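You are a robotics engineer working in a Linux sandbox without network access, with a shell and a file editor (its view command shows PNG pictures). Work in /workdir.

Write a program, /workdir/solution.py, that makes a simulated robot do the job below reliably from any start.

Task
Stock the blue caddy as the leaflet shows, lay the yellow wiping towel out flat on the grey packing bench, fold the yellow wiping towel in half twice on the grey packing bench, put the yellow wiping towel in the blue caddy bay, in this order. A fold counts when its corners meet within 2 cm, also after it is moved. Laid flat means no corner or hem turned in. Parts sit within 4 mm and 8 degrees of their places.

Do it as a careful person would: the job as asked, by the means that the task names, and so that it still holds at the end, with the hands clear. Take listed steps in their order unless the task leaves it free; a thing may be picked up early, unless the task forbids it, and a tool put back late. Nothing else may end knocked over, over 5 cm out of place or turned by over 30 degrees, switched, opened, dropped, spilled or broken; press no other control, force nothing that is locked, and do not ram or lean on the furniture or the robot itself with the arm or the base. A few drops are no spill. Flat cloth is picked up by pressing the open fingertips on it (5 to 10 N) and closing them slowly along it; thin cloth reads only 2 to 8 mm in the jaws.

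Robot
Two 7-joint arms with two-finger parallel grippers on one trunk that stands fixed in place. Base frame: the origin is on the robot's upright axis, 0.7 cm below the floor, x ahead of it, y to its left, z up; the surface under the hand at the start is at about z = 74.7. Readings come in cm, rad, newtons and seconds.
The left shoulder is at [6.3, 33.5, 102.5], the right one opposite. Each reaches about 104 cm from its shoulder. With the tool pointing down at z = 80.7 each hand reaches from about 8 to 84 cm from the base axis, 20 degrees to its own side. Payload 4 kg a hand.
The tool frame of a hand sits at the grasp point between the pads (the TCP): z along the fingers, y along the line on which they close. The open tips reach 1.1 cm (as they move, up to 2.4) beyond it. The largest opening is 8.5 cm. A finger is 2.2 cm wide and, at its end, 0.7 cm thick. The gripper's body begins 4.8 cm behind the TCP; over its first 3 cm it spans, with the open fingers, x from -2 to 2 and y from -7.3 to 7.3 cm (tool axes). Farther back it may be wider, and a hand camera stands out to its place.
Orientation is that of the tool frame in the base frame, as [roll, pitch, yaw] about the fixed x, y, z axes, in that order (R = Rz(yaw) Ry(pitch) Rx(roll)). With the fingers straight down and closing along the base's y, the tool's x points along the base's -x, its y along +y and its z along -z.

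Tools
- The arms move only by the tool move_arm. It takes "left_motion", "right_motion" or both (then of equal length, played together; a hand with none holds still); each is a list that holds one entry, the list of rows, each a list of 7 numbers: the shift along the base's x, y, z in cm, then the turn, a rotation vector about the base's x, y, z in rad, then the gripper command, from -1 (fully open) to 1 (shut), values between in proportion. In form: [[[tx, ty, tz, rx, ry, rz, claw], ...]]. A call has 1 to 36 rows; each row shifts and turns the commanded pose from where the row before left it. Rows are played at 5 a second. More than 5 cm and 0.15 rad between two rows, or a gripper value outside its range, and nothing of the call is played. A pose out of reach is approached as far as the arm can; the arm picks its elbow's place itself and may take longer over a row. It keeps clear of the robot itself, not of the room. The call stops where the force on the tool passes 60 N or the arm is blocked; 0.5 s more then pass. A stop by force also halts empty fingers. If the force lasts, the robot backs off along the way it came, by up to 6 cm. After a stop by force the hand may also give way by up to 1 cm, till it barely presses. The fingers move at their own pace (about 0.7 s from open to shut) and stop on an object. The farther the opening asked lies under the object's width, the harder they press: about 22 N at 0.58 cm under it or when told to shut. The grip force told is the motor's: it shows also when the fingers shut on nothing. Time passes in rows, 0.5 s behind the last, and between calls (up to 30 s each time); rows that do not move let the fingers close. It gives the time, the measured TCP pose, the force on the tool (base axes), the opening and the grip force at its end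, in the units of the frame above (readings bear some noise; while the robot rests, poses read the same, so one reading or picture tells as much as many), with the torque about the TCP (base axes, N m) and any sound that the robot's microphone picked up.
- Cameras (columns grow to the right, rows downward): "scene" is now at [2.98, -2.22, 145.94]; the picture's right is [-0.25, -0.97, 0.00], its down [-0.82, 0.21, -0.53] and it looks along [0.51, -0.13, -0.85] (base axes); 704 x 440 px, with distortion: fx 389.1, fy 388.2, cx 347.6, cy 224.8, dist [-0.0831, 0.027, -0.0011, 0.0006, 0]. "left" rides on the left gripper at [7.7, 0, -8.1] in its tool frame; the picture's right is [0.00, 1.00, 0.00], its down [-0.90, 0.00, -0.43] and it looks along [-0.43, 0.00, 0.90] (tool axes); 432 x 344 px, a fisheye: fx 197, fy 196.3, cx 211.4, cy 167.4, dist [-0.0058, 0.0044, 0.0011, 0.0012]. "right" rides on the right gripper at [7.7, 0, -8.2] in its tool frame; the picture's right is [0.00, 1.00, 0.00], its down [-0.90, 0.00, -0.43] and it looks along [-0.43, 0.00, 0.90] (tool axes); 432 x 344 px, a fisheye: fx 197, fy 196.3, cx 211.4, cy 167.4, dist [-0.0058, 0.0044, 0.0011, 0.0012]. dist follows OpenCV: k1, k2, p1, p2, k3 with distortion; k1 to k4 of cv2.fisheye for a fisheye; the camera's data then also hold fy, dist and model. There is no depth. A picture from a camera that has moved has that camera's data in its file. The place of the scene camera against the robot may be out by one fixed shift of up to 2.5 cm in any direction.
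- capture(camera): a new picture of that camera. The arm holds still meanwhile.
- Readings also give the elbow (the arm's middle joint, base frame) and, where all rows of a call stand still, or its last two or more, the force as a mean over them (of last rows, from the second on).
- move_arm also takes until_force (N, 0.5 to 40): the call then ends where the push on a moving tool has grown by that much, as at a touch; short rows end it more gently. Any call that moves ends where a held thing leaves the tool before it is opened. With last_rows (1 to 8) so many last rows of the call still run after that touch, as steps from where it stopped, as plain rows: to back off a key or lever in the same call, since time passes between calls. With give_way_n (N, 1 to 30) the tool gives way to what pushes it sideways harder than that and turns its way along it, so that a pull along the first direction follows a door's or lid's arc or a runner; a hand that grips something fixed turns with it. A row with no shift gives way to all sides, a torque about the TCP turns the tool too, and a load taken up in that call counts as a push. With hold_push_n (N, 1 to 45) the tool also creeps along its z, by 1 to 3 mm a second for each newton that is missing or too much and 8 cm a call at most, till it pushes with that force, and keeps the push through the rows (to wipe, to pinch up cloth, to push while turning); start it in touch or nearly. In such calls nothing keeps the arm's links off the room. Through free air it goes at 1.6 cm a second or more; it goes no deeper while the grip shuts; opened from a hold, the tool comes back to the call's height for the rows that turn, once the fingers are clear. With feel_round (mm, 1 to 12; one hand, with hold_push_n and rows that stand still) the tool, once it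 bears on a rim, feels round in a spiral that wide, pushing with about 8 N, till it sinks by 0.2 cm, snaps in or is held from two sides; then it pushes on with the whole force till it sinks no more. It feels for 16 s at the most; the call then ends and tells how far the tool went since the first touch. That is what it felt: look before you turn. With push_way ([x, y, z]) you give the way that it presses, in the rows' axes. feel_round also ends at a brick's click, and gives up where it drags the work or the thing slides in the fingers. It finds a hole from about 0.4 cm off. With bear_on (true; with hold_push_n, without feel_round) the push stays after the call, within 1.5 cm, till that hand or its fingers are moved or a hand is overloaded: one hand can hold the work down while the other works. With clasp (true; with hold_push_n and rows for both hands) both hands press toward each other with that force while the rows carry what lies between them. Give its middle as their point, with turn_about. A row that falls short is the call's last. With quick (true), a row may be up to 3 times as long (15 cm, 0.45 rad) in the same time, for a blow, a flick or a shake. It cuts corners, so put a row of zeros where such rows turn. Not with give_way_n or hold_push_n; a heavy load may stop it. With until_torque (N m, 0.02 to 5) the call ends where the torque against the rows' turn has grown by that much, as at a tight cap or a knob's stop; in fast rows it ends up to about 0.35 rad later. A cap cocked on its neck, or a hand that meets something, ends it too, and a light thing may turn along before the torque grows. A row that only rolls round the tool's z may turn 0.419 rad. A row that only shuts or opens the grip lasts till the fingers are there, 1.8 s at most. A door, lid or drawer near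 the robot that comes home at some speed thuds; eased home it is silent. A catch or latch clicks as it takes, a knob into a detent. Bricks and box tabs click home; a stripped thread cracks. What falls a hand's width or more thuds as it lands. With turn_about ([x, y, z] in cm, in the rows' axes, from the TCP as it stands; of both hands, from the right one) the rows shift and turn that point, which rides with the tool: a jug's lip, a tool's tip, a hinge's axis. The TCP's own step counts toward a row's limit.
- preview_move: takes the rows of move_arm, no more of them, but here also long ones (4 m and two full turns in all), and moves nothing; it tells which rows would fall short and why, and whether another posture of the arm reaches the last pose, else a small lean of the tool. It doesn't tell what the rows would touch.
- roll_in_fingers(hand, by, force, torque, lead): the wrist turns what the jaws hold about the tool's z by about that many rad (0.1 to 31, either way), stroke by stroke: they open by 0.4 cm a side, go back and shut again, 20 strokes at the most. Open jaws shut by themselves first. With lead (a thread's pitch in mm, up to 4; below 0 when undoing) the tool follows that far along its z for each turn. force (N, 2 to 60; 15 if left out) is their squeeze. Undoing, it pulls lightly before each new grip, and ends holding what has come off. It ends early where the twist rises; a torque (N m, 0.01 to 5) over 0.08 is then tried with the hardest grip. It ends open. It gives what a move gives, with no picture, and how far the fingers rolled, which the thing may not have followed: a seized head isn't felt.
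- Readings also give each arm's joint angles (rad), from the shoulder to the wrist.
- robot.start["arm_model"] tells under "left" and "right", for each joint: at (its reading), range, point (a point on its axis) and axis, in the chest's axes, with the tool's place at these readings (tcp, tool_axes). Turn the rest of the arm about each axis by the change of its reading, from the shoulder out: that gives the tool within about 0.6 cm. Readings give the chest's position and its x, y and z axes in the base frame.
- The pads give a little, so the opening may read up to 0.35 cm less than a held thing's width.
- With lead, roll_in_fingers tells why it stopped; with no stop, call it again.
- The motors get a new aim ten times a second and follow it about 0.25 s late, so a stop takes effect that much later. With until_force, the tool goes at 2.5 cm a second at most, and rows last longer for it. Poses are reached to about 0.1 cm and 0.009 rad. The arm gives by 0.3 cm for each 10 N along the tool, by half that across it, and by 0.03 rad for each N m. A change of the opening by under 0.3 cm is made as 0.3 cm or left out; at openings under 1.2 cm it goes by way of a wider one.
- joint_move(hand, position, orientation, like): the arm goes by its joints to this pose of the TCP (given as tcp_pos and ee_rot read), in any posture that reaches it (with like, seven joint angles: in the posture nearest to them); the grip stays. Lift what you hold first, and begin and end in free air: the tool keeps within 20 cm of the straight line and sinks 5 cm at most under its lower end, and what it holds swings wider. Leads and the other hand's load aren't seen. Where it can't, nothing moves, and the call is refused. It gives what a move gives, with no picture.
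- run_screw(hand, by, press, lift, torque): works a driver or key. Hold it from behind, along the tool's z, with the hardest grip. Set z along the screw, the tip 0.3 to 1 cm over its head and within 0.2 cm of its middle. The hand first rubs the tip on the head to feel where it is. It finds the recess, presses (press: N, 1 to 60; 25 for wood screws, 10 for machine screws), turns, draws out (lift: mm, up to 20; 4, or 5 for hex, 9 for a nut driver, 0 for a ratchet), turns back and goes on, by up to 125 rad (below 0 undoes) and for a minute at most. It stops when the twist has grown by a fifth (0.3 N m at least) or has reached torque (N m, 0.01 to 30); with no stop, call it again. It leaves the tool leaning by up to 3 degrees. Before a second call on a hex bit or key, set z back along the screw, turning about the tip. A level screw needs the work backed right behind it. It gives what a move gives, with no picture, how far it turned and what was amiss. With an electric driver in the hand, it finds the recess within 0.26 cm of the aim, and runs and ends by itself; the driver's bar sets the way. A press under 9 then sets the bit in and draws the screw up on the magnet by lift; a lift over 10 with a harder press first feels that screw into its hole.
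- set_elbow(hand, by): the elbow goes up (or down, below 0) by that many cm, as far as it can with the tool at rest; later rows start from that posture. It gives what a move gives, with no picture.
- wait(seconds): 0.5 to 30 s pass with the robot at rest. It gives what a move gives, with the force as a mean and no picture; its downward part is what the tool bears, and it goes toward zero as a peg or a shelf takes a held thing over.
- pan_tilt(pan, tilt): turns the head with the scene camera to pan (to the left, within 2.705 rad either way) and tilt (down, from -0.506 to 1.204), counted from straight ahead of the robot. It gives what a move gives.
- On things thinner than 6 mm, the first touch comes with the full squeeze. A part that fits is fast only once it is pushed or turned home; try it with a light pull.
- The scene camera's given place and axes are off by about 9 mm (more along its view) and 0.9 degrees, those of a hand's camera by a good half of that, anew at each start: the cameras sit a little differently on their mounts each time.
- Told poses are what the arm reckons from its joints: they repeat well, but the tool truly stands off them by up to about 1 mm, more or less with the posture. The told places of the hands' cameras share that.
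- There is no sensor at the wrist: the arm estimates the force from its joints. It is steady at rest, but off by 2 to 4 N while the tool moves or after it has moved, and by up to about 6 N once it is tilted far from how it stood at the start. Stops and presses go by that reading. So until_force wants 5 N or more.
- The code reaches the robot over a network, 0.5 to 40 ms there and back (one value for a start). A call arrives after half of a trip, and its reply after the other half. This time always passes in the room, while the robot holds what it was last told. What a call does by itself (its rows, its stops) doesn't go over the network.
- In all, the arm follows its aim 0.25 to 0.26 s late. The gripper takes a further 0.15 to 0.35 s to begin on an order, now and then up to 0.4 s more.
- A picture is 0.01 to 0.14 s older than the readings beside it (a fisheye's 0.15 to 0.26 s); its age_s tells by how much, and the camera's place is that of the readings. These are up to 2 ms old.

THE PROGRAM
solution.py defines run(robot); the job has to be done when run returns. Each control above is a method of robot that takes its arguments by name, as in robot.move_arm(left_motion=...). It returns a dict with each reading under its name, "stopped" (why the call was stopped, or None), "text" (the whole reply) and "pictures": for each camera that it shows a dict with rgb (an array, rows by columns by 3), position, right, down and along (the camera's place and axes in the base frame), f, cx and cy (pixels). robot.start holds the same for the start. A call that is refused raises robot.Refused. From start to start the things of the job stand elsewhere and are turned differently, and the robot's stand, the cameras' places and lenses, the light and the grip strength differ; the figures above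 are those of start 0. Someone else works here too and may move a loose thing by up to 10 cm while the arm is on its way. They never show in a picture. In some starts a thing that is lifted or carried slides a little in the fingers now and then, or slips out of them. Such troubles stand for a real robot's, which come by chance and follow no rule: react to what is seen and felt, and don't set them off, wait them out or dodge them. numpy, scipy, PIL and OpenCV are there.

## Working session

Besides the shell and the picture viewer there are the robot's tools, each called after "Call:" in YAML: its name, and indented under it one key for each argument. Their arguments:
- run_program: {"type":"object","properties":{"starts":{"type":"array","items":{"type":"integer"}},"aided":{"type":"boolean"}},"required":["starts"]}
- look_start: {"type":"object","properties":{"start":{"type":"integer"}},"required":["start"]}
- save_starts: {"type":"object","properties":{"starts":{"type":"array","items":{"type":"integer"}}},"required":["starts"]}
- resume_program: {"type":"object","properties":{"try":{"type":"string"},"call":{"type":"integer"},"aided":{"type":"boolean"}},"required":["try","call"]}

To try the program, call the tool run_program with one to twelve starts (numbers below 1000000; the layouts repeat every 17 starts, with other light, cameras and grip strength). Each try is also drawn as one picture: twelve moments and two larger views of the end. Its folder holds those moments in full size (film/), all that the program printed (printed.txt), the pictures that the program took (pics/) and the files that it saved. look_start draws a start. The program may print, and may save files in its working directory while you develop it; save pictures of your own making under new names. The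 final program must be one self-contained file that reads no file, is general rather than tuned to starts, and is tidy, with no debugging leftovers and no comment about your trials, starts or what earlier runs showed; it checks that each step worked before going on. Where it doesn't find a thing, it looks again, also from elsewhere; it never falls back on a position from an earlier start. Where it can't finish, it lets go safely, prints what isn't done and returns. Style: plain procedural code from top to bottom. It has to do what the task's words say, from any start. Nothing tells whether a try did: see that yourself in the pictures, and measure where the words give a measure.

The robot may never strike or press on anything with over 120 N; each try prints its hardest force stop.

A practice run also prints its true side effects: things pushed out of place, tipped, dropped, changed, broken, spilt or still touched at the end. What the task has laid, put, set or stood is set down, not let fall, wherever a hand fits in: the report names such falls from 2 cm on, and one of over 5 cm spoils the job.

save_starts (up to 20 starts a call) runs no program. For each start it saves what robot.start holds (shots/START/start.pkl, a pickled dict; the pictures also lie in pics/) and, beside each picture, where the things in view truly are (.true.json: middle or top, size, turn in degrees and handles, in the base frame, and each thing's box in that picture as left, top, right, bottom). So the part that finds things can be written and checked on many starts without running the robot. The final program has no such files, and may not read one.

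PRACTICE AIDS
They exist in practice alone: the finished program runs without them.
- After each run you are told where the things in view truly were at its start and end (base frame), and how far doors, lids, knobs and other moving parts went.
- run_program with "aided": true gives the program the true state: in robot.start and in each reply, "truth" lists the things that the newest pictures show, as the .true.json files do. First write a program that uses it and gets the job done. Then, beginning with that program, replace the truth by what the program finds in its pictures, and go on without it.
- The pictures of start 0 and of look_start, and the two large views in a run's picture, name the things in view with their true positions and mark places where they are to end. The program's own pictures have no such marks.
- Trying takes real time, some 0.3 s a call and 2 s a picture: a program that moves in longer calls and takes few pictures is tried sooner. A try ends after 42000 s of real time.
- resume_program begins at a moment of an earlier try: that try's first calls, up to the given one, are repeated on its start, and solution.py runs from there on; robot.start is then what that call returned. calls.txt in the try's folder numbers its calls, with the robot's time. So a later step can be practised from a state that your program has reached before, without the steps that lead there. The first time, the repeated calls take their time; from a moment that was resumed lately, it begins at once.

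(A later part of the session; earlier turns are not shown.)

```bash
cd /workdir && cat src/p3_cam.py src/p4_room.py
```

```text
# ----------------------------------------------------------------- cameras

def make_view(camera, picture):
    """A picture with its colours scaled to the grey of the room, and its lens."""
    rgb = picture["rgb"].astype(np.float32) + 4.0
    view = {key: picture[key] for key in ("f", "fy", "cx", "cy")}
    view.update(camera=camera, dist=[float(k) for k in picture["dist"]],
                told_position=np.array(picture["position"], float),
                told_axes=np.array([picture[key] for key in ("right", "down", "along")], float))
    view["clear"] = unobstructed(view, rgb.shape[:2])
    pixels = cv2.blur(rgb, (5, 5))[view["clear"] > 0][::7]
    grey = np.ones(3)
    for limit in (0.25, 0.15):
        scaled = pixels / grey
        plain = pixels[np.ptp(scaled, axis=1) < limit * scaled.max(1)]
        if len(plain) > 50:
            grey = np.median(plain[plain[:, 1] >= np.percentile(plain[:, 1], 40)], 0)
    view["rgb"] = rgb / grey.astype(np.float32)
    return view


def look(camera):
    return make_view(camera, S["robot"].capture(camera=camera)["pictures"][camera])


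def camera_pose(view):
    """Place and axes (rows) in the bench frame, corrected for the camera's mount."""
    mount = S["mount"][view["camera"]]
    position = view["told_position"] + mount[:3] @ view["told_axes"]
    return to_bench(position), turn(mount[3:]) @ view["told_axes"] @ S["axes"]


def project(view, points):
    position, axes = camera_pose(view)
    points = np.asarray(points)
    kind = np.float32 if points.dtype == np.float32 else float
    c = (points - position.astype(kind)) @ axes.T.astype(kind)
    x, y, z = c[..., 0], c[..., 1], c[..., 2]
    k = view["dist"]
    if view["camera"] == "scene":
        z = np.maximum(z, 1.0)
        x, y = x / z, y / z
        r2 = x * x + y * y
        scale = 1 + r2 * (k[0] + r2 * (k[1] + r2 * k[4]))
        x, y = (x * scale + 2 * k[2] * x * y + k[3] * (r2 + 2 * x * x),
                y * scale + 2 * k[3] * x * y + k[2] * (r2 + 2 * y * y))
    else:
        r = np.sqrt(x * x + y * y) + 1e-6
        t = np.arctan2(r, z)
        t2 = t * t
        scale = t * (1 + t2 * (k[0] + t2 * (k[1] + t2 * (k[2] + t2 * k[3])))) / r
        x, y = x * scale, y * scale
    return np.stack([view["cx"] + view["f"] * x, view["cy"] + view["fy"] * y], -1)


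def sample(image, pixels):
    """Bilinear values of an image at an array of pixel positions; 0 outside it."""
    flat = pixels.reshape(-1, 2).astype(np.float32)
    padded = np.zeros((len(flat) // 1024 * 1024 + 1024, 2), np.float32)
    padded[:len(flat)] = np.clip(flat, -9, 9999)
    values = cv2.remap(image, padded.reshape(-1, 1024, 2), None, cv2.INTER_LINEAR)
    values = values.reshape((-1,) + image.shape[2:])[:len(flat)]
    return values.reshape(pixels.shape[:-1] + image.shape[2:])


def unobstructed(view, shape):
    """1 where the picture shows neither the lens's rim nor one of the hands or arms."""
    clear = np.zeros(shape, np.uint8)
    clear[3:-3, 3:-3] = 1
    if view["camera"] != "scene":
        rows, columns = np.indices(shape)
        clear[np.hypot(columns - view["cx"], rows - view["cy"]) > 207] = 0
    position, axes = camera_pose(view)
    for hand in HANDS:
        p, R = pose(hand)
        blocks = hand_blocks(opening(hand))
        for block in blocks[:FINGER_BLOCKS] if hand == view["camera"] else blocks:
            corners = p + block @ R.T
            if np.min(unit(corners - position) @ axes[2]) > -0.3:
                pixels = project(view, (corners[:, None] + corners[None]).reshape(-1, 3) / 2)
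                cv2.fillConvexPoly(clear, cv2.convexHull(np.clip(pixels, -3000, 3000).astype(np.int32)), 0)
        joints = arm_frames(hand, joint_angles(hand))[2]
        for middle in np.linspace(joints[:-1], joints[1:], 8).reshape(-1, 3) if view["camera"] == "scene" else ():
            if unit(middle - position) @ axes[2] > 0.4:
                outline = middle + ARM_RADIUS * circle(12) @ np.linalg.svd([middle - position])[2][1:]
                cv2.fillConvexPoly(clear, np.clip(project(view, outline), -3000, 3000).astype(np.int32), 0)
    return cv2.erode(clear, np.ones((7, 7), np.uint8)).astype(np.float32)


def in_sight(view, pixels):
    return sample(view["clear"], pixels) > 0.9


def project_edges(view, points, tangents):
    """Pixels of points on edges, and the unit normals of the edges in the picture."""
    pixels = project(view, points)
    along = unit(project(view, points + 0.05 * tangents) - pixels)
    return pixels, np.stack([along[..., 1], -along[..., 0]], -1)


def edge_offsets(view, pixels, normals, reach):
    """How far along each normal the nearest strong edge lies, and its strength."""
    steps = np.arange(-reach - 1.5, reach + 1.6, 0.5)
    line = pixels[:, None] + steps[:, None] * normals[:, None]
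    side = normals[:, None, ::-1] * [1, -1]
    profile = np.sqrt(sum(sample(view["rgb"], line + k * side) for k in (-1, 0, 1)) / 3)
    slope = length(profile[:, 4:] - profile[:, :-4])
    steps = steps[2:-2]
    peak = (slope[:, 1:-1] >= slope[:, :-2]) & (slope[:, 1:-1] > slope[:, 2:])
    merit = peak * np.sqrt(slope[:, 1:-1]) * np.exp(-0.5 * (steps[1:-1] / reach) ** 2)
    rows, best = np.arange(len(pixels)), merit.argmax(1) + 1
    before, at, after = slope[rows, best - 1], slope[rows, best], slope[rows, best + 1]
    shift = np.clip((before - after) / (2 * (before - 2 * at + after) - 1e-9), -0.5, 0.5)
    return steps[best] + 0.5 * shift, at * peak[rows, best - 1]


def fit_edges(views, edges, spread, reaches):
    """Fit parameters, starting from zero, so that a model's edges lie on the pictures'.

    edges(parameters, view) gives pixels, normals and which of them can be seen;
    spread is how far each parameter is expected to be from zero.  Returns the
    parameters, their standard errors and the share of edge points that matched.
    """
    spread = np.asarray(spread, float)
    x = np.zeros(len(spread))
    for reach in reaches:
        slopes, offsets, strengths = [], [], []
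        for view in views:
            pixels, normals, seen = edges(x * spread, view)
            seen = seen & in_sight(view, pixels)
            moved = [edges((x + 0.01 * e) * spread, view)[0] for e in np.eye(len(x))]
            slopes.append(np.sum((np.array(moved) - pixels) * normals, -1).T[seen] / 0.01)
            offset, strength = edge_offsets(view, pixels[seen], normals[seen], reach)
            offsets.append(offset)
            strengths.append(np.clip(strength / 0.08, 0, 1) ** 2)
        slope, offset, strength = np.vstack(slopes), np.hstack(offsets), np.hstack(strengths)
        step = np.zeros(len(x))
        for scale in reach * vec(1.0, 0.6, 0.4, 0.25, 0.2):
            weight = strength / (1 + ((offset - slope @ step) / scale) ** 2) ** 2
            information = slope.T @ (weight[:, None] * slope) + np.eye(len(x))
            step = np.linalg.solve(information, slope.T @ (weight * offset) - x)
        x += step
    matched = np.sum((np.abs(offset - slope @ step) < 0.7) & (strength > 0.1)) / (len(offset) + 5)
    return x * spread, np.sqrt(np.diag(np.linalg.inv(information))) * spread, matched


def colour_map(view, colour):
    """How well each pixel has a colour, from 0 to 1."""
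    if colour not in view:
        red, red_spread, green, green_spread, darkest, brightest = COLOURS[colour]
        rgb = cv2.GaussianBlur(view["rgb"], (0, 0), 0.9)
        share, bright = rgb / rgb.sum(-1, keepdims=True), rgb.max(-1)
        off = ((share[..., 0] - red) / red_spread) ** 2 + ((share[..., 1] - green) / green_spread) ** 2
        off += ((bright - np.clip(bright, darkest, brightest)) / 0.08) ** 2
        view[colour] = 1 / (1 + (off / 2) ** 3)
    return view[colour]


def edge_map(view):
    """Per pixel, the direction of the edge there (as a doubled angle), long where it is distinct."""
    if "edges" not in view:
        smooth = cv2.GaussianBlur(np.sqrt(view["rgb"]), (0, 0), 0.9)
        dy, dx = np.gradient(smooth, axis=(0, 1))
        tensor = np.stack([dx * dx - dy * dy, 2 * dx * dy, dx * dx + dy * dy], -1).sum(2)
        tensor = cv2.GaussianBlur(tensor, (0, 0), 0.9)
        floor = 4 * np.median(tensor[..., 2][view["clear"] > 0]) + 1e-4
        view["edges"] = (tensor[..., :2] / (tensor[..., 2:] + floor)).astype(np.float32)
    return view["edges"]


def edge_strength(view, pixels, normals):
    """How clearly an edge with the given normal runs through each pixel, from -1 to 1."""
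    edge, nx, ny = sample(edge_map(view), pixels), normals[..., 0], normals[..., 1]
    return edge[..., 0] * (nx * nx - ny * ny) + edge[..., 1] * 2 * nx * ny


def colour_at(views, points, colour):
    """How well the views agree that points have a colour, and how many of them see each."""
    total = count = 0
    for view in views:
        pixels = project(view, points.astype(np.float32))
        seen = in_sight(view, pixels)
        total, count = total + seen * sample(colour_map(view, colour), pixels), count + seen
    return (total / np.maximum(count, 1)).astype(np.float32), count


# ---------------------------------------------------------------- the room

LEAFLET_HEIGHT, WALL_GAP = 28.0, 1.0


def own_axes(points, place):
    """Points in the axes of something flat that lies at (x, y, yaw)."""
    return (points - vec(place[0], place[1], 0)) @ yawed(place[2])


def on_caddy(points, place=None):
    place = S["caddy"] if place is None else place
    return np.asarray(points, float) @ yawed(place[2]).T + vec(place[0], place[1], 0)


def seat(name):
    return on_caddy([*HOLES[name][:2], CADDY_FLOOR])


def beyond(*excesses):
    """Distance from a solid, given by how much points exceed it along perpendicular ways."""
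    return np.sqrt(sum(np.maximum(e, 0) ** 2 for e in excesses)) + np.minimum(np.maximum.reduce(excesses), 0)


def part_distance(points, name, foot, axis):
    z, r = part_shape(name)[:2]
    along = (points - foot) @ axis
    out = np.sqrt(np.maximum(np.sum((points - foot) ** 2, -1) - along ** 2, 0))
    wide = np.flatnonzero(r > 0.75 * r.max())
    low, high = max(wide[0] - 1, 0), min(wide[-1] + 1, len(z) - 1)
    belly = beyond(out - r.max(), z[low] - along, along - (z[high] + z[wide[-1]]) / 2)
    return np.minimum(belly, beyond(out - r[1:-1].min(), -along, along - z[-1]))


def loose_distance(points, without=None):
    """Distance of points from the caddy, the stand and the parts."""
    x, y, z = np.moveaxis(own_axes(points, S["caddy"]), -1, 0)
    outline = beyond(np.abs(x) - CADDY_HALF[0], np.abs(y) - CADDY_HALF[1])
    nearest = np.minimum(beyond(np.abs(outline + 0.25) - 0.25, z - CADDY_RIM),
                         beyond(np.maximum(outline, INSERT_FRONT - x), z - INSERT_TOP))
    if S["stand"] is not None:
        x, y, z = np.moveaxis(own_axes(points, S["stand"]), -1, 0)
        nearest = np.minimum(nearest, beyond(np.abs(x) - STAND_HALF[0], np.abs(y) - STAND_HALF[1], z - STAND_TOP))
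    for name, (foot, axis) in S["parts"].items():
        if name != without:
            nearest = np.minimum(nearest, part_distance(points, name, foot, axis))
    return nearest


def room_distance(points, without=None):
    """Distance of points from everything known but the towel; large ones are cut off."""
    x, y, z = np.moveaxis(points, -1, 0)
    nearest = np.minimum.reduce([beyond(z, S["front"] - x), S["wall"] - y, beyond(S["back"] - x, z - LEAFLET_HEIGHT)]
                                + [length(points - middle) - radius for middle, radius in S["heaps"]])
    low = z < TALLEST + 7
    nearest[low] = np.minimum(nearest[low], loose_distance(points[low], without))
    return nearest


def unhidden(view, points, without=None, first=0.5):
    """Whether nothing known stands between the camera and each point."""
    rays = unit(camera_pose(view)[0] - points)
    return loose_distance(points[:, None] + rays[:, None] * np.arange(first, 20, 0.5)[:, None], without).min(1) > 0.1


def match_plan(views, middle, half, height, cell, yaws, plan):
    """Where a flat pattern lies within half of middle: (x, y, yaw) and a score up to 1.

    plan(x, y) gives, for each colour, weights over the pattern's own axes.
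    """
    steps = np.arange(-half - 22, half + 22.01, cell)
    ground = grid(middle[0] + steps, middle[1] + steps, [height])[:, :, 0]
    patch = np.arange(-22, 22.01, cell)
    patch = grid(patch, patch, [0])[:, :, 0]
    maps = {}
    for colour in plan(patch[..., 0], patch[..., 1]):
        agreed, count = colour_at(views, ground, colour)
        maps[colour] = ((2 * agreed - 1) * (count > 0)).astype(np.float32)
    best = None, -np.inf
    for yaw in yaws:
        local = own_axes(patch, (0, 0, yaw))
        weights = plan(local[..., 0], local[..., 1])
        score = sum(cv2.matchTemplate(maps[c], w.astype(np.float32), cv2.TM_CCORR) for c, w in weights.items())
        score /= sum(np.abs(w).sum() for w in weights.values())
        i, j = np.unravel_index(score.argmax(), score.shape)
        if score[i, j] > best[1]:
            best = vec(middle[0] - half + i * cell, middle[1] - half + j * cell, yaw), score[i, j]
    return best


def caddy_plan(x, y):
    outline = np.maximum(np.abs(x) - CADDY_HALF[0], np.abs(y) - CADDY_HALF[1])
    insert, around = (outline < -0.5) & (x > INSERT_FRONT), (outline > 0.5) & (outline < 3)
    for hole_x, hole_y, radius in HOLES.values():
        insert &= np.hypot(x - hole_x, y - hole_y) > radius + 0.2
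    blue = (outline < 0) & ~insert
    return {"blue": blue * np.where(x > INSERT_FRONT, 3.0, 1.0) - 2.0 * around - 2.0 * insert,
            "insert": 1.0 * insert - 1.0 * (around & (x > INSERT_FRONT))}


def stand_plan(x, y):
    outline = np.maximum(np.abs(x) - STAND_HALF[0], np.abs(y) - STAND_HALF[1])
    return {"wood": 1.0 * (outline < 0) - 1.0 * ((outline > 0) & (outline < 2))}


def caddy_edges(view, place, cache):
    """The caddy's holes and rim in a picture."""
    a = np.arange(20) * np.pi / 10
    t = np.linspace(-0.92, 0.92, 16)
    points = [np.c_[x + r * np.cos(a), y + r * np.sin(a), INSERT_TOP + 0 * a] for x, y, r in HOLES.values()]
    tangents = [np.c_[-np.sin(a), np.cos(a), 0 * a]] * len(HOLES)
    lines = [(0, INSERT_FRONT, INSERT_TOP)] + [(k, s * CADDY_HALF[k], CADDY_RIM) for k in (0, 1) for s in (-1, 1)]
    for k, at, height in lines:
        points.append(np.eye(3)[k] * at + np.outer(t * CADDY_HALF[1 - k], np.eye(3)[1 - k]) + UP * height)
        tangents.append(np.tile(np.eye(3)[1 - k], (len(t), 1)))
    points = on_caddy(np.vstack(points), place)
    if id(view) not in cache:
        camera = own_axes(camera_pose(view)[0], place)
        far_sides = [True] + [camera[k] / at < 1 for k, at, _ in lines[1:]]
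        distinct = np.r_[[True] * (len(a) * len(HOLES)), np.repeat(far_sides, len(t))]
        cache[id(view)] = distinct & unhidden(view, points + 0.15 * UP)
    return (*project_edges(view, points, np.vstack(tangents) @ yawed(place[2]).T), cache[id(view)])


def shift_frame(by):
    """Move the bench frame by (x, y, z, yaw)."""
    S["origin"], S["axes"] = to_base(by[:3]), S["axes"] @ yawed(by[3])


def calibrate(views, frame_spread, mount_spread, reaches):
    """Fit the bench frame and one camera's mount to the caddy as the views show it."""
    camera = views[0]["camera"]
    origin, axes, mount, cache = S["origin"], S["axes"], S["mount"][camera], {}

    def edges(x, view):
        S.update(origin=origin, axes=axes)
        shift_frame(x[:4])
        S["mount"][camera] = mount + x[4:]
        return caddy_edges(view, S["caddy"], cache)

    spread = np.r_[frame_spread * vec(1, 1, 1, 0.04), mount_spread * vec(1, 1, 1.6, 0.02, 0.02, 0.02)]
    x, _, matched = fit_edges(views, edges, spread, reaches)
    edges(x, views[0])
    return matched


def park(hand):
    """Put an empty hand where it hides nothing and hinders nothing."""
    rise(hand)
    if hand == "left":
        travel(hand, [(vec(-6, 10, 30), tool_down(150))])
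    else:
        travel(hand, [(to_bench([48, -42, S["origin"][2] + 34]), S["axes"].T @ tool_down(170))])


def tour(stops):
    """Left-hand pictures from those of the (x, y, z, yaw, lean) that have room and are within reach."""
    views = []
    for x, y, z, yaw, lean in stops:
        stop = vec(x, y, z), tool_down(yaw, lean)
        if hand_room([stop]) > 1.0 and best_posture("left", [stop])[1] > 0:
            travel("left", [stop])
            views.append(look("left"))
    return views


def find_caddy():
    """Put the bench frame roughly under the caddy, from the head's camera."""
    pan, tilt = S["reading"]["head pan, tilt"]
    for look_round in (0.0, 0.5, -0.5):
        if look_round:
            command("pan_tilt", pan=pan + look_round, tilt=tilt)
        place, score = match_plan([look("scene")], (50, 10), 55, 2.0, 0.5, np.radians(np.arange(-39, 40, 3)), caddy_plan)
        if score > 0.3:
            shift_frame(vec(place[0], place[1], 0, place[2]))
            return
    raise Trouble("the blue caddy is not to be seen")


def measure_frame():
    """Look at the caddy from several sides; this fixes the bench frame and the left camera's mount."""
    glide({"left": [(vec(-3, 0, 28), pose("left")[1])]})
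    for yaw in (180, 165, 195, 150):
        views = tour([(-1, 0, 26, yaw, 0)])
        place, _ = match_plan(views, (0, 0), 15, 2.5, 0.4, np.radians(np.arange(-180, 180, 1.5)), caddy_plan)
        shift_frame(vec(place[0], place[1], 0, place[2]))
        if calibrate(views, 1.0, 0.3, (6, 4, 3, 2)) > 0.55:
            break
    else:
        raise Trouble("the caddy's holes are not to be seen")
    for stop in ((4, 0, 15, 180, 12), (8, 0, 12, 180, -20), (8, -2, 12, 130, -10), (10, -1, 12, 90, -20),
                 (8, -3, 12, 90, 20), (9, -1, 12, 50, 0)):
        views += tour([stop])
        if calibrate(views, 1.0, 0.3, (6, 4, 3, 2)) < 0.55 or calibrate(views[-1:], 1e-4, 1e-4, (2,)) < 0.5:
            return False
    return calibrate(views, 0.5, 0.5, (2, 1.5)) > 0.55


def aim_head():
    """Turn the head to the caddy and the bench on its right, and fit its camera's place to the caddy."""
    way = to_base(vec(0, -16, 0)) - look("scene")["told_position"]
    command("pan_tilt", pan=float(heading(way)), tilt=float(min(np.arctan2(-way[2], length(way[:2])), 1.2)))
    command("wait", seconds=0.5)
    view = look("scene")
    place, _ = match_plan([view], S["caddy"], 8, 2.5, 0.3, [S["caddy"][2]], caddy_plan)
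    S["mount"]["scene"][:3] += view["told_axes"] @ S["axes"] @ ((S["caddy"] - place) * [1, 1, 0])
    return calibrate([view], 1e-4, 1.0, (5, 4, 3, 2, 1.5)) > 0.4


def bench_line(views, axis, places, span):
    """The first of the lines across an axis of the bench top that shows as an edge."""
    points = grid(places, np.linspace(*span, 40), [0.0])[:, :, 0]
    points = points[..., [axis, 1 - axis, 2]]
    total = count = 0
    for view in views:
        pixels, normals = project_edges(view, points, np.eye(3)[1 - axis])
        seen = in_sight(view, pixels) & unhidden(view, points.reshape(-1, 3)).reshape(pixels.shape[:2])
        total, count = total + (seen * edge_strength(view, pixels, normals)).sum(1), count + seen.sum(1)
    score = total / (count + 20)
    first = np.argmax(score >= 0.7 * score.max())
    return places[first + score[first:first + 8].argmax()]


def measure_bench(views):
    """Find the stand, the bench's front edge, the wall along its left edge and the leaflet's foot."""
    S["stand"], _ = match_plan(views, (5, 15), 25, STAND_TOP, 0.3, np.radians(np.arange(-30, 31, 2)), stand_plan)
    S["wall"] = bench_line(views, 1, S["stand"][1] + STAND_HALF[1] + np.arange(1, 25, 0.1), (-15, 35)) + WALL_GAP
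    S["front"] = bench_line(views, 0, -CADDY_HALF[0] - np.arange(2, 11, 0.1), (-25, 25))
    S["back"] = bench_line(views, 0, CADDY_HALF[0] + np.arange(12, 45, 0.1), (-8, 25)) - 0.8


def refit_caddy(views):
    """Bring the caddy's place up to date; returns whether the views show it there."""
    for reaches in ((3, 2, 1.5), (6, 4, 3, 2, 1.5)):
        place, cache = S["caddy"], {}
        if len(reaches) > 3:
            yaws = place[2] + np.radians(np.arange(-30, 31, 1.5))
            place, _ = match_plan(views, place, 15, 2.5, 0.4, yaws, caddy_plan)
        change, _, matched = fit_edges(views, lambda x, view: caddy_edges(view, place + x, cache),
                                       (0.5, 0.5, 0.02), reaches)
        if matched > 0.5:
            S["caddy"] = place + change
            for name in S["stocked"]:
                S["parts"][name] = seat(name), UP
            return True
    return False
```

```bash
cd /workdir && cat src/p5_items.py src/p6_stock.py
```

```text
# ------------------------------------------------------- finding the parts

FOUND, GONE = 0.2, 0.07


def part_shape(name):
    """Heights and radii of a part's rims, its faces' outward normals and their colours."""
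    z, r = np.array([(0, 0)] + [row[:2] for row in PROFILES[name]], float).T
    return z, r, unit(np.stack([np.diff(z), -np.diff(r)], -1)), [row[2] for row in PROFILES[name]]


def part_height(name):
    return PROFILES[name][-1][0]


def seen_from(view, foot, axis):
    """The camera's distance from and height along a part's axis, and axes that face it."""
    sight = camera_pose(view)[0].astype(foot.dtype) - foot
    height = np.sum(sight * axis, -1, keepdims=True)
    toward = unit(sight - height * axis)
    return np.sum(sight * toward, -1, keepdims=True), height, np.stack([toward, np.cross(axis, toward), axis], -2)


def on_part(name, foot, sight, z, r, cos, sin):
    """Points on a part's surface, and whether the part itself leaves them in sight."""
    away, height, axes = sight
    x, y = np.broadcast_arrays(r * cos + 0 * away, r * sin)
    seen = np.ones(x.shape, bool)
    for rim_z, rim_r, _ in PROFILES[name][:-1]:
        t = (rim_z - z) / (height - z + 1e-5)
        seen &= (t < 0.002) | (t > 1) | ((x + t * (away - x)) ** 2 + (y - t * y) ** 2 > (rim_r - 0.02) ** 2)
    local = np.stack([x, y, z + 0 * x], -1).astype(foot.dtype)
    return foot[..., None, :] + local @ axes, seen


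def part_edges(name, foot, axis, view, fine=True):
    """The outline and creases of a part (or of many poses of it) in a picture."""
    z, r, normal, colour = part_shape(name)
    sight = away, height, axes = seen_from(view, foot, axis)
    rims, sides = [], []
    for k in range(1, len(z) - 1):
        crease = colour[k] != colour[k - 1] or normal[k] @ normal[k - 1] < 0.8
        count = (16 if r[k] < 1.6 else 24) if fine else 8
        rims += [(z[k], r[k], (i + 0.5) * 2 * np.pi / count, *normal[k - 1], *normal[k], crease) for i in range(count)]
        count = int(np.ceil((z[k + 1] - z[k]) / (0.5 if fine else 2.0)))
        rise = (np.arange(count) + 0.5) / max(count, 1)
        sides += [(z[k] + t * (z[k + 1] - z[k]), r[k] + t * (r[k + 1] - r[k]), normal[k, 1] / normal[k, 0], sign)
                  for t in rise for sign in (-1, 1)]
    rim_z, rim_r, angle, out1, up1, out2, up2, crease = np.array(rims, foot.dtype).T
    side_z, side_r, slope, sign = np.array(sides, foot.dtype).T
    lower = out1 * (away * np.cos(angle) - rim_r) + up1 * (height - rim_z) > 0
    upper = out2 * (away * np.cos(angle) - rim_r) + up2 * (height - rim_z) > 0
    graze = np.clip((side_r - slope * (height - side_z)) / (away + 1e-5), -1, 1)
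    cos = np.concatenate([np.cos(angle) + 0 * away, graze], -1)
    sin = np.concatenate([np.sin(angle) + 0 * away, sign * np.sqrt(1 - graze ** 2)], -1)
    points, seen = on_part(name, foot, sight, np.r_[rim_z, side_z], np.r_[rim_r, side_r], cos, sin)
    seen &= np.concatenate([(lower ^ upper) | (lower & (crease > 0)), np.abs(graze) < 0.97], -1)
    round_, taper = np.r_[0 * angle + 1, 0 * slope], np.r_[0 * angle, -slope]
    tangents = np.stack([taper * cos - round_ * sin, taper * sin + round_ * cos, 1 - round_ + 0 * cos], -1) @ axes
    return (*project_edges(view, points, tangents), seen, points)


def part_patches(name, foot, axis, view):
    """Pixels on a part's faces, the colour due at each, and which can be seen."""
    z, r, normal, colour = part_shape(name)
    sight = away, height, _ = seen_from(view, foot, axis)
    rows = [(z[k] + t * (z[k + 1] - z[k]), r[k] + t * (r[k + 1] - r[k]), angle, *normal[k], k)
            for k in range(len(colour)) if np.hypot(z[k + 1] - z[k], r[k + 1] - r[k]) > 0.5
            for t, angle in ((0.3, -0.7), (0.3, 0.7), (0.7, -0.6), (0.7, 0.6))]
    z, r, angle, out, up, face = np.array(rows, foot.dtype).T
    points, seen = on_part(name, foot, sight, z, r, np.cos(angle), np.sin(angle))
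    seen &= out * (away * np.cos(angle) - r) + up * (height - z) > 0.2 * np.hypot(away, height - z)
    return project(view, points), [colour[int(k)] for k in face], seen, points


def pose_scores(name, feet, axes, views, fine=False):
    """For many poses of a part, how well its edges and colours show (each up to 1), and on how many patches."""
    feet, axes = feet.astype(np.float32), axes.astype(np.float32)
    sums = np.zeros((4, len(feet)))
    for view, start in itertools.product(views, range(0, len(feet), 3000)):
        some = slice(start, start + 3000)
        pixels, normals, seen, points = part_edges(name, feet[some], axes[some], view, fine)
        seen &= in_sight(view, pixels)
        if fine:
            seen &= unhidden(view, points.reshape(-1, 3), name).reshape(seen.shape)
        sums[:2, some] += (edge_strength(view, pixels, normals) * seen).sum(1), seen.sum(1)
        pixels, colours, seen, points = part_patches(name, feet[some], axes[some], view)
        seen &= in_sight(view, pixels)
        if fine:
            seen &= unhidden(view, points.reshape(-1, 3), name).reshape(seen.shape)
        for colour in sorted(set(colours)):
            which = np.array(colours) == colour
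            sums[2, some] += (sample(colour_map(view, colour), pixels[:, which]) * seen[:, which]).sum(1)
        sums[3, some] += seen.sum(1)
    return sums[0] / (sums[1] + 12), sums[2] / (sums[3] + 3), sums[3]


def fit_part(name, foot, axis, views, reaches=(4, 2.5, 1.5), shift=0.5, tilt=0.03):
    """Refine a part's pose.  Returns foot, axis, a score and the doubt about its place."""
    half = part_height(name) / 2
    middle, across = foot + half * axis, np.linalg.svd(axis[None])[2][1:]
    free = {id(view): unhidden(view, part_edges(name, foot, axis, view)[3], name) for view in views}

    def moved(x):
        new_axis = unit(axis + x[3:] @ across)
        return middle + x[:3] - half * new_axis, new_axis

    def edges(x, view):
        pixels, normals, seen, _ = part_edges(name, *moved(x), view)
        return pixels, normals, seen & free[id(view)]

    x, error, matched = fit_edges(views, edges, np.r_[shift * np.ones(3), tilt, tilt], reaches)
    foot, axis = moved(x)
    edge, colour, _ = pose_scores(name, foot[None], axis[None], views, fine=True)
    return foot, axis, float(np.sqrt(max(edge[0], 0) * matched) * colour[0]), float(length(error[:2]))


def over_insert(points):
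    local = own_axes(points, S["caddy"])
    return np.all(np.abs(local[..., :2]) < CADDY_HALF, -1) & (local[..., 0] > INSERT_FRONT)


def standing_poses(name, low, high):
    cell = 0.3 if name == "brush" else 0.35
    feet = grid(np.arange(low[0], high[0], cell), np.arange(low[1], high[1], cell), [0.2]).reshape(-1, 3)
    raised = [feet]
    if S["stand"] is not None:
        raised.append(feet[np.all(np.abs(own_axes(feet, S["stand"])[:, :2]) < STAND_HALF, 1)] + UP * (STAND_TOP - 0.2))
    feet = np.vstack(raised + [feet[over_insert(feet)] + UP * (INSERT_TOP - 0.2)])
    return feet, np.tile(UP, (len(feet), 1))


def fallen_poses(name, low, high):
    height, radius = part_height(name), part_shape(name)[1].max()
    spots = grid(np.arange(low[0], high[0], 0.7), np.arange(low[1], high[1], 0.7), [0]).reshape(-1, 3)
    feet, axes = [], []
    for (pitch, lift), yaw in itertools.product(((0.03, 0.2), (0.03, 2.3), (0.35, 0.2), (-0.3, 0.2)), range(0, 360, 15)):
        axis = yawed(np.radians(yaw)) @ vec(np.cos(pitch), 0, np.sin(pitch))
        feet.append(spots + UP * (radius + lift + abs(axis[2]) * height / 2) - axis * height / 2)
        axes.append(np.tile(axis, (len(spots), 1)))
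    return np.vstack(feet).astype(np.float32), np.vstack(axes).astype(np.float32)


def likely_poses(name, feet, axes, views):
    """The poses whose axis runs through space that has the part's colours."""
    z, _, _, colours = part_shape(name)
    low, high = feet.min(0) - [15, 15, 0], feet.max(0) + 15
    low[2], high[2] = 0, 19
    space = grid(*[np.arange(a, b + 0.8, 0.8) for a, b in zip(low, high)])
    votes = np.zeros(len(feet), np.float32)
    for colour in sorted(set(colours) - {"white", "steel"}):
        agreed, count = colour_at(views, space, colour)
        agreed *= count / (count + 0.5)
        for k in np.flatnonzero((np.array(colours) == colour) & (np.diff(z) > 1)):
            for along in (0.75 * z[k] + 0.25 * z[k + 1], 0.25 * z[k] + 0.75 * z[k + 1]):
                cells = np.clip(np.rint((feet + along * axes - low) / 0.8).astype(int), 0, np.array(agreed.shape) - 1)
                votes += agreed[tuple(cells.T)]
    return np.flatnonzero(votes >= 0.6 * votes.max())


def search_part(name, views, low, high, poses=standing_poses):
    """The best fit of a part between two corners of the bench, as fit_part gives it."""
    feet, axes = poses(name, low, high)
    keep = likely_poses(name, feet, axes, views)
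    keep = keep[loose_distance(feet[keep] + axes[keep] * (part_height(name) - 0.8), name) > 0.3]
    feet, axes = feet[keep], axes[keep]
    # From above, an empty hole looks much like the grey brush.
    trust = np.where(over_insert(feet) & (name == "brush"), 0.5, 1.0)
    score = np.prod(pose_scores(name, feet, axes, views)[:2], 0) * trust
    best = None, None, 0.0, np.inf
    for _ in range(4 if len(score) else 0):
        k = score.argmax()
        tilt = 0.03 if poses is standing_poses else 0.15
        foot, axis, merit, doubt = fit_part(name, feet[k].astype(float), axes[k].astype(float), views, tilt=tilt)
        best = max(best, (foot, axis, merit * trust[k], doubt), key=lambda fit: fit[2])
        score[length(feet - feet[k]) < 1.2] = -1
        if best[2] > 0.6:
            break
    return best


def refind(name, views):
    """Fit a part anew within a centimetre of where it was last seen."""
    foot, axis = S["parts"][name]
    steps = np.arange(-1.05, 1.1, 0.15)
    feet = foot + grid(steps, steps, [0]).reshape(-1, 3)
    edge, colour, _ = pose_scores(name, feet, np.tile(axis, (len(feet), 1)), views)
    doubts = (vec(0.2, 0.2, 0.1), 0.01) if axis[2] > 0.995 else (0.2, 0.06)
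    return fit_part(name, feet[np.argmax(edge * (colour + 0.2))], axis, views, (3, 2, 1.5), *doubts)


def is_gone(name, views):
    """Whether the views show the place of a part well, but not the part."""
    foot, axis = S["parts"][name]
    return pose_scores(name, foot[None], axis[None], views, fine=True)[2][0] >= 6 and refind(name, views)[2] < GONE


def place_parts(views, names, right, may_lie):
    """Note where the views show the named parts; those in may_lie are also sought lying."""
    low, high = (S["front"] - 1, right), (S["back"] + 2, S["wall"])
    for name in names:
        best = search_part(name, views, low, high)
        if name in may_lie or best[2] < 1.4 * FOUND:
            best = max(best, search_part(name, views, low, high, fallen_poses), key=lambda fit: fit[2])
        if best[2] > FOUND:
            S["parts"][name] = best[0], (UP if best[1][2] > 0.995 else best[1])


def survey(may_lie=()):
    """Look over the supplies and find the parts that are not yet stocked."""
    rise("left")
    S["parts"] = {name: S["parts"][name] for name in S["stocked"]}
    views = tour([(16, 4, 24, 100, 10), (-6, 4, 24, 90, 10), (-12, 8, 23, 135, 0)])
    refit_caddy(views)
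    if S["stand"] is None:
        measure_bench(views)
    side, near, far = min(S["wall"] - 13, S["stand"][1]), S["front"] + 5, S["back"] - 14
    views += tour([(near, side - 1, 21, 100, -5), (near, side, 21, 180, 0), ((2 * near + far) / 3, side, 21, 180, 0),
                   ((near + 2 * far) / 3, side, 21, 180, -10), (far, side, 21, 180, -25),
                   (far, side - 4, 21, 150, -25), (8, side - 1, 21, 100, -5)])
    place_parts(views, [name for name in HOLES if name not in S["parts"]], -18, may_lie)
    measure_bench(views)
    missing = [name for name in HOLES if name not in S["parts"]]
    if missing:
        views += tour([(far, 0, 21, 180, -25), (far, -25, 21, 180, -30), (-5, -22, 21, 180, 0), (-8, -2, 21, 180, 0)])
        place_parts(views, missing, -45, missing)


# ------------------------------------------------------- stocking the caddy

# For each part: the height above its foot that the fingertips keep clear of, and its width above that.
GRIPS = {
    "hydrometer": (10.6, 3.6), "water bottle": (8.0, 4.8), "grease tub": (3.6, 4.4), "soda bottle": (6.0, 3.9),
    "minus adapter": (3.2, 1.7), "plus adapter": (3.2, 1.7), "fuse tube": (4.2, 2.6), "brush": (5.6, 2.7),
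}
PAD = 1.1


def tipped(axis):
    """The shortest turn from upright to an axis."""
    return turn(unit(np.cross(UP, axis)) * np.arccos(np.clip(axis[2], -1, 1)))


def make_hold(name, lean, aside=0.0):
    """A way of holding a part: its foot and axis in tool axes."""
    lowest, width = GRIPS[name]
    R = tool_down(0, lean)
    middle_of_pads = vec(aside, 0, lowest + PAD * (abs(R[0, 2]) + abs(R[2, 2])))
    return vec(0, 0, tip_reach(width) - PAD) - middle_of_pads @ R, UP @ R


def holding_pose(hold, place, yaw, lift=0.0):
    """The tool pose at which a held part is at, or above, a place (foot, axis)."""
    R = tipped(place[1]) @ tool_down(yaw, np.degrees(np.arctan2(-hold[1][0], -hold[1][2])))
    return place[0] - R @ hold[0] + lift * UP, R


def yaw_options(name, hold, place, gap):
    """Yaws at which the hand, opened by gap, has room round a part, each with a merit up to 1."""
    level = np.degrees(heading(place[1])) % 180
    yaws = np.arange(45, 316, 15) if place[1][2] > 0.95 else (level, level + 180)
    cloud = hand_cloud(GRIPS[name][1] + gap)
    wanted = np.clip(1.0 - 0.15 * cloud[:, 2], 0.7, 2.0)
    poses = [holding_pose(hold, place, yaw) for yaw in yaws]
    room = room_distance(np.array([p + cloud @ R.T for p, R in poses]), name)
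    return [(min(merit, 1.0), yaw) for merit, yaw in zip((room / wanted).min(1), yaws) if merit > 0.3]


def carry_path(name, hold, start, start_yaw, end, end_yaw):
    """Tool poses that take a held part from above one place to above another, no higher than needed."""
    z, r = part_shape(name)[:2]
    core = hold[0] + np.linspace(r.max() / 2, z[-1], 6)[:, None] * hold[1]
    cloud = np.vstack([core, hand_cloud(GRIPS[name][1])])
    girth = np.r_[r.max() * np.ones(len(core)), np.zeros(len(cloud) - len(core))]
    for height, turn_on_the_way in itertools.product((5.5, 8.0, 11.0, 14.0, 17.5), (True, False)):
        first, last = [(vec(*foot[:2], height), axis) for foot, axis in (start, end)]
        halfway = ((first[0] + last[0]) / 2 if turn_on_the_way else last[0]), unit(start[1] + end[1] + 0.01 * UP)
        poses = [holding_pose(hold, first, start_yaw), holding_pose(hold, halfway, (start_yaw + end_yaw) / 2),
                 holding_pose(hold, last, end_yaw)]
        if not turn_on_the_way:
            poses.insert(1, holding_pose(hold, (last[0], start[1]), start_yaw))
        way = [poses[0]] + [step for a, b in zip(poses, poses[1:]) for step in between(a, b, 1.5)]
        room = (room_distance(np.array([p + cloud @ R.T for p, R in way]), name) - girth).min(1)
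        by_wall = np.min(S["wall"] - (poses[0][0] + cloud @ poses[0][1].T)[:, 1] - girth)
        if room.min() > min(1.2, by_wall - 0.1):
            return poses
    return None


def plan_transfer(name, end):
    """How to take a part to a place: hold, yaws at both ends and all tool poses; or None."""
    start, choices = S["parts"][name], []
    upright = start[1][2] > 0.95
    for lean, aside in itertools.product(range(-48, 73, 8), (0.0,) if upright else (0.0, 0.4, -0.4, 0.8, -0.8)):
        hold = make_hold(name, lean, aside)
        if part_distance(hand_cloud(GRIPS[name][1] + 1.6), name, *hold).min() > 0.3:
            for (a, first), (b, last) in itertools.product(yaw_options(name, hold, start, 1.6),
                                                           yaw_options(name, hold, end, 1.0)):
                merit = min(a, b) + 0.4 * (a + b) - 0.004 * abs(lean - 8) - 0.3 * abs(aside)
                choices.append((merit - 0.001 * abs(first - last) - 0.0005 * abs(first - 150), lean, aside, first, last))
    reachable = {}
    for _, lean, aside, first, last in sorted(choices, reverse=True):
        hold = make_hold(name, lean, aside)
        ends = {(lean, first, 0): holding_pose(hold, start, first), (lean, last, 1): holding_pose(hold, end, last)}
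        for key, (p, R) in ends.items():
            if key not in reachable:
                reachable[key] = 3 * (best_posture("left", [(above(p), R), (p, R)])[1] > 1)
        if min(reachable[key] for key in ends) > 0:
            grip, release = ends.values()
            carry = carry_path(name, hold, start, first, end, last)
            poses = [(above(grip[0]), grip[1]), grip] + (carry or []) + [release, (above(release[0]), release[1])]
            if carry and best_posture("left", poses)[1] > 0.5:
                return hold, first, last, poses
            for key in ends:
                reachable[key] -= 1
    return None


def above(p):
    return vec(p[0], p[1], CLEAR_HEIGHT)


def settle(p, R):
    """Go to a pose that is near, exactly."""
    for _ in range(3):
        glide({"left": [(p, R)]}, step=1.5, rest=1)
        if length(pose("left")[0] - p) < 0.06:
            break


def check_hold(name):
    """Look whether the held part has slid in the fingers and the caddy has moved; returns whether either has."""
    views, caddy_was = [look("left"), look("scene")], S["caddy"]
    (p, R), (foot, axis) = pose("left"), S["hold"]
    foot, axis, grip_height = p + R @ foot, R @ axis, GRIPS[name][0] + PAD
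    slides = grid(np.arange(-0.8, 0.9, 0.2), np.arange(-2.0, 1.1, 0.2), np.arange(-0.36, 0.37, 0.04)).reshape(-1, 3)
    across = np.cross(R[:, 1], axis)
    axes = np.cos(slides[:, 2:]) * axis + np.sin(slides[:, 2:]) * across
    feet = foot + slides[:, :1] * across + (slides[:, 1:2] + grip_height) * axis - grip_height * axes
    edge, colour, _ = pose_scores(name, feet, axes, views)
    best = np.argmax(edge * (colour + 1) / (1 + 0.15 * length(slides * [2, 1, 6])))
    new_foot, new_axis, _, _ = fit_part(name, feet[best], axes[best], views, (3, 2, 1.5), 0.2, 0.02)
    slid = length((new_foot - foot) * [1, 1, 0.5]) > 0.25
    if slid:
        foot, axis = new_foot, new_axis
        S["hold"] = (foot - p) @ R * [1, 0, 1], unit(axis @ R * [1, 0, 1])
    S["parts"][name] = foot, axis
    refit_caddy(views[:1]) or refit_caddy(views)
    del S["parts"][name]
    return slid or length(S["caddy"] - caddy_was) > 0.5


def pick_up(name, hold, yaw, poses):
    """Grip a part after two fresh looks at it, and note how it lies in the fingers."""
    width = GRIPS[name][1]
    travel("left", poses)
    views = [look("left")]
    gone = [other for other, (foot, _) in S["parts"].items()
            if length(foot - S["parts"][name][0]) < 16 and is_gone(other, views)]
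    if gone:
        raise Trouble(f"the {gone[0]} is not where it was")
    clear = part_height(name) - GRIPS[name][0] + 1.0 if S["parts"][name][1][2] > 0.95 else 5.0
    glide({"left": [holding_pose(hold, S["parts"][name], yaw, clear)]}, step=3.0, rest=1)
    views.append(look("left"))
    foot, axis, score, _ = refind(name, views)
    if score < FOUND / 2 or is_gone(name, views[1:]) or length(foot - S["parts"][name][0]) > 1.0:
        raise Trouble(f"the {name} is not where it was")
    S["parts"][name] = place = foot, (UP if axis[2] > 0.999 else axis)
    glide({"left": [(*holding_pose(hold, place, yaw, clear), width + 1.6)]}, rest=2)
    if glide({"left": [holding_pose(hold, place, yaw)]}, step=0.5, until_force=9):
        raise Trouble(f"the fingers met something on their way round the {name}")
    settle(*holding_pose(hold, place, yaw))
    set_jaws(["left"], width + 0.5, 0.0)
    if abs(opening("left") - width) > 0.6:
        raise Trouble(f"the fingers did not get the {name}")
    p, R = pose("left")
    S["hold"] = (place[0] - p) @ R * [1, 0, 1], unit(place[1] @ R * [1, 0, 1])
    del S["parts"][name]
    shift_hand("left", 2 * UP, step=0.7)


def insert(name, yaw):
    """Lower the held part into its hole, feeling for the hole if the part lands on its rim."""
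    hover = INSERT_TOP - CADDY_FLOOR + 0.7
    offsets = [radius * yawed(np.radians(yaw) + 2 * np.pi * k / count)[:, 0]
               for radius, count in ((0.0, 1), (0.18, 6), (0.36, 10)) for k in range(count)]
    tries = 0
    for count in range(24):
        place = seat(name) + offsets[tries % len(offsets)], UP
        settle(*holding_pose(S["hold"], place, yaw, hover))
        p, R = holding_pose(S["hold"], place, yaw)
        glide({"left": [(p - 0.8 * UP, R)]}, step=0.25, until_force=6)
        if pose("left")[0][2] < p[2] + 0.9:
            return
        shift_hand("left", UP * max(p[2] + hover - pose("left")[0][2], 0.7))
        tries = 0 if count % 3 == 0 and check_hold(name) else tries + 1
    raise Trouble(f"the {name} does not go into its hole")


def let_go(width):
    """Open the left hand just enough, take it up and open it fully."""
    S["hold"] = None
    set_jaws(["left"], width)
    shift_hand("left", 3 * UP, step=1.0)
    rise("left")
    set_jaws(["left"], WIDEST)


def set_down(name, place, yaw):
    glide({"left": [holding_pose(S["hold"], place, yaw, 2.5)]}, step=2.0)
    glide({"left": [holding_pose(S["hold"], place, yaw, -1.0)]}, step=0.25, until_force=6)
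    S["parts"][name] = place
    let_go(GRIPS[name][1] + 1.0)


def free_spots(name):
    """Places in the caddy's bay and on the bench behind it that have room for a part, the best first."""
    spots = on_caddy([(x, y, CADDY_FLOOR) for x in (-6, -9) for y in (0, -4, 4)] + [(27, 0, 0), (27, -8, 0)])
    room = room_distance(spots + 4 * UP, name)
    return [spot for spot, free in zip(spots, room) if free > 6]


def transfer(name):
    """Take a part to its hole or, if the hand cannot, to where it can be gripped better."""
    ends = [(seat(name), UP)] + [(spot, UP) for spot in free_spots(name)[:1]]
    if S["parts"][name][1][2] < 0.95:
        axis, radius = yawed(S["caddy"][2]) @ vec(0, -1, 0), part_shape(name)[1].max()
        ends += [(spot + radius * UP - part_height(name) / 2 * axis, axis) for spot in free_spots(name)[:1]]
    for end in ends:
        plan = plan_transfer(name, end)
        if plan:
            break
    else:
        raise Trouble(f"there is no room to grip the {name}")
    hold, first, last, poses = plan
    pick_up(name, hold, first, poses)
    glide({"left": poses[2:-2]}, step=3.0, rest=1)
    if poses[-3][0][2] > poses[-2][0][2] + 6:
        check_hold(name)
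        end = (seat(name), UP) if end is ends[0] else end
        glide({"left": [holding_pose(S["hold"], end, last, lift) for lift in (poses[-3][0][2] - poses[-2][0][2], 5)]},
              step=2.0, rest=1)
    check_hold(name)
    if over_insert(end[0]):
        insert(name, last)
        S["parts"][name] = seat(name), UP
        let_go(GRIPS[name][1] + 1.0)
    else:
        set_down(name, end, last)


def is_seated(name):
    """Whether a fresh look shows a part at the bottom of its hole."""
    if length(S["parts"][name][0] - seat(name)) > 1.0:
        return False
    views = [look("left"), look("scene")]
    refit_caddy(views)
    foot, axis, score, _ = fit_part(name, seat(name), UP, views, shift=vec(0.1, 0.1, 0.5), tilt=0.02)
    return score > GONE and abs(foot[2] - CADDY_FLOOR) < 0.6 and axis[2] > 0.99


def free_left_hand(name):
    """After trouble: stand whatever is still held in a free place, and take the hand up."""
    if S["hold"] is None or opening("left") < 0.8:
        let_go(min(opening("left") + 1.0, WIDEST))
        return
    yaw = np.degrees(heading(pose("left")[1][:, 1])) - 90
    try:
        place = (free_spots(name) or [on_caddy([-6, 0, CADDY_FLOOR])])[0], UP
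        over = holding_pose(S["hold"], place, yaw, TALLEST + 1)
        rise("left", over[0][2])
        glide({"left": [over]}, step=3.0)
        check_hold(name)
        set_down(name, place, yaw)
    except Trouble:
        shift_hand("left", -UP * pose("left")[0][2], step=0.4, until_force=6)
        let_go(opening("left") + 1.0)


def stock_part(name):
    """Bring a part into its hole, with fresh tries after any trouble; returns whether it is there."""
    for _ in range(7):
        try:
            if name not in S["parts"]:
                raise Trouble(f"the {name} is not to be seen")
            if not is_seated(name):
                transfer(name)
                if not is_seated(name):
                    continue
            S["stocked"].append(name)
            return True
        except Trouble as trouble:
            print(f"{name}: {trouble}; looking again")
            free_left_hand(name)
            survey([name])
    return False
```

```bash
cd /workdir && sed -n 96,192p dev/p7_old.py; ls runs | tr '\n' ' '
```

```text
            break
    return p, tilted


def track_poses(hand, grip, track):
    """Tool poses along a track of (point, heading of the cloth in degrees); grip is the orientation at heading 0."""
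    return [tip_pose(hand, point, yawed(np.radians(degrees)) @ grip) for point, degrees in track]


def plan_pinch(hand, track, ridge=0.0):
    """An orientation in which a hand can pinch at a track's first point and follow the track, or None.

    The pinched ridge is to run at about ridge degrees to the cloth's heading.
    """
    point, degrees = track[0]
    options = itertools.product((0, 15, -15, 30, -30, 45, -45, 70, -70, 90), (180, 0), range(-48, 49, 8))
    for _, skew, flip, lean in sorted((abs(s) + 1.5 * abs(n) - f / 90, s, f, n) for s, f, n in options):
        grip = tool_down(ridge + skew + flip, lean)
        poses = track_poses(hand, grip, [(point + 14 * UP, degrees)] + track)
        lifted = [(p + 1.5 * UP, R) for p, R in poses]
        if (abs(poses[1][1][2, 1]) < 0.01 and hand_room(lifted, PINCH_WIDTH) > 0.9
                and best_posture(hand, poses)[1] > 0.5):
            return grip
    return None


def bear_down(hand, push, widths):
    """Lower the fingertips till they touch, and keep up a push while the jaws go through some widths."""
    shift_hand(hand, -UP * pose(hand)[0][2], step=0.25, until_force=6)
    rows = [(*pose(hand), width) for width in [widths[0]] * 3 + list(widths)]
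    glide({hand: rows}, rest=3, hold_push_n=push, push_way=[0, 0, -1])


def pinch(tracks, ridge=0.0, width=PINCH_WIDTH, thickest=1.0):
    """Pinch up the towel at the first point of each hand's track."""
    grips = {hand: plan_pinch(hand, track, ridge) for hand, track in tracks.items()}
    if any(grip is None for grip in grips.values()):
        raise Trouble("the towel cannot be reached there")
    for hand, track in tracks.items():
        point, degrees = track[0]
        set_jaws([hand], width)
        travel(hand, track_poses(hand, grips[hand], [(point + 14 * UP, degrees)] + track))
    for hand, track in tracks.items():
        p, R = track_poses(hand, grips[hand], track[:1])[0]
        for push in (7, 10):
            glide({hand: [(p + 2.0 * UP, R, width)]}, step=3.0, rest=1)
            bear_down(hand, push, np.linspace(width, 0, 5))
            if opening(hand) > 0.1:
                break
        S["pinched"][hand] = grips[hand]
        if not 0.1 < opening(hand) < thickest:
            raise Trouble(f"the {hand} hand pinched {opening(hand):.2f} cm of towel")


def carry(tracks, step=2.0, rest=0):
    """Move the pinched places of the towel along tracks."""
    glide({hand: track_poses(hand, S["pinched"][hand], track) for hand, track in tracks.items()}, step, rest)
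    if any(opening(hand) < 0.08 for hand in tracks):
        raise Trouble("the towel slipped out of the fingers")


def release(hands, width=PINCH_WIDTH):
    """Undo the pinches: the fingers bear on the cloth while they open, and so smooth out the ridge."""
    for hand in hands:
        bear_down(hand, 4, np.linspace(0, width + 1, 6))
    glide({hand: [(pose(hand)[0] + 3 * UP, pose(hand)[1])] for hand in hands}, step=1.0)
    glide({hand: [tip_pose(hand, pose(hand)[0] * [1, 1, 0] + 17 * UP, pose(hand)[1])] for hand in hands})
    for hand in hands:
        S["pinched"].pop(hand, None)


def laying(end, degrees, drop, drag, cloth_heading, end_height=0.7):
    """A track that lays down cloth which hangs by drop, and drags it, so that it stretches from end toward degrees."""
    return [(end + share * (drop + drag) * flat_way(degrees) + max(height * drop, end_height) * UP, cloth_heading)
            for share, height in ((1.05, 1.1), (1.0, 0.95), (0.65, 0.5), (0.3, 0.17), (0.0, 0.0))]


# ------------------------------------------------------ laying the towel out

INSET = 3.2


def square_tracks(side, drag):
    """Tracks on which the hands lay the towel out by two corners, which end near (side -1) or far (side 1)."""
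    half, tracks = TOWEL / 2 - INSET / np.sqrt(2), {}
    for hand, across in zip(HANDS, (1, -1)):
        corner = vec(side * half, across * (half - 0.3), 0)
        tracks[hand] = laying(S["site"] + corner, 90 + 90 * side, TOWEL - 2, drag, np.degrees(heading(-corner)))
    return tracks


def corner_start(corner, height):
    """The beginning of a track that lifts a corner."""
    _, place, inward = corner
    return [(place + INSET * inward + z * UP, np.degrees(heading(inward))) for z in (0, height)]


002_start14 003_start0 004_start0 005_start0 006_start4 007_start0 007_start1 007_start16 007_start8 008_start13 009_start0 009_start10 009_start14 009_start15 009_start16 009_start5 010_start0 010_start10 010_start14 010_start15 011_start10 011_start11 011_start14 011_start15 011_start3 011_start7 012_start10 012_start16 013_start10 013_start16 014_start16 015_start16 016_start16 017_start16 018_start16 019_start16 020_start16 021_start16 022_start16 023_start16 024_start16 025_start16 026_start16 027_start16 028_start16 029_start16 030_start16 031_start16 032_start16 033_start16 034_start16 035_start16 036_start16 037_start16 038_start16 039_start16 
```

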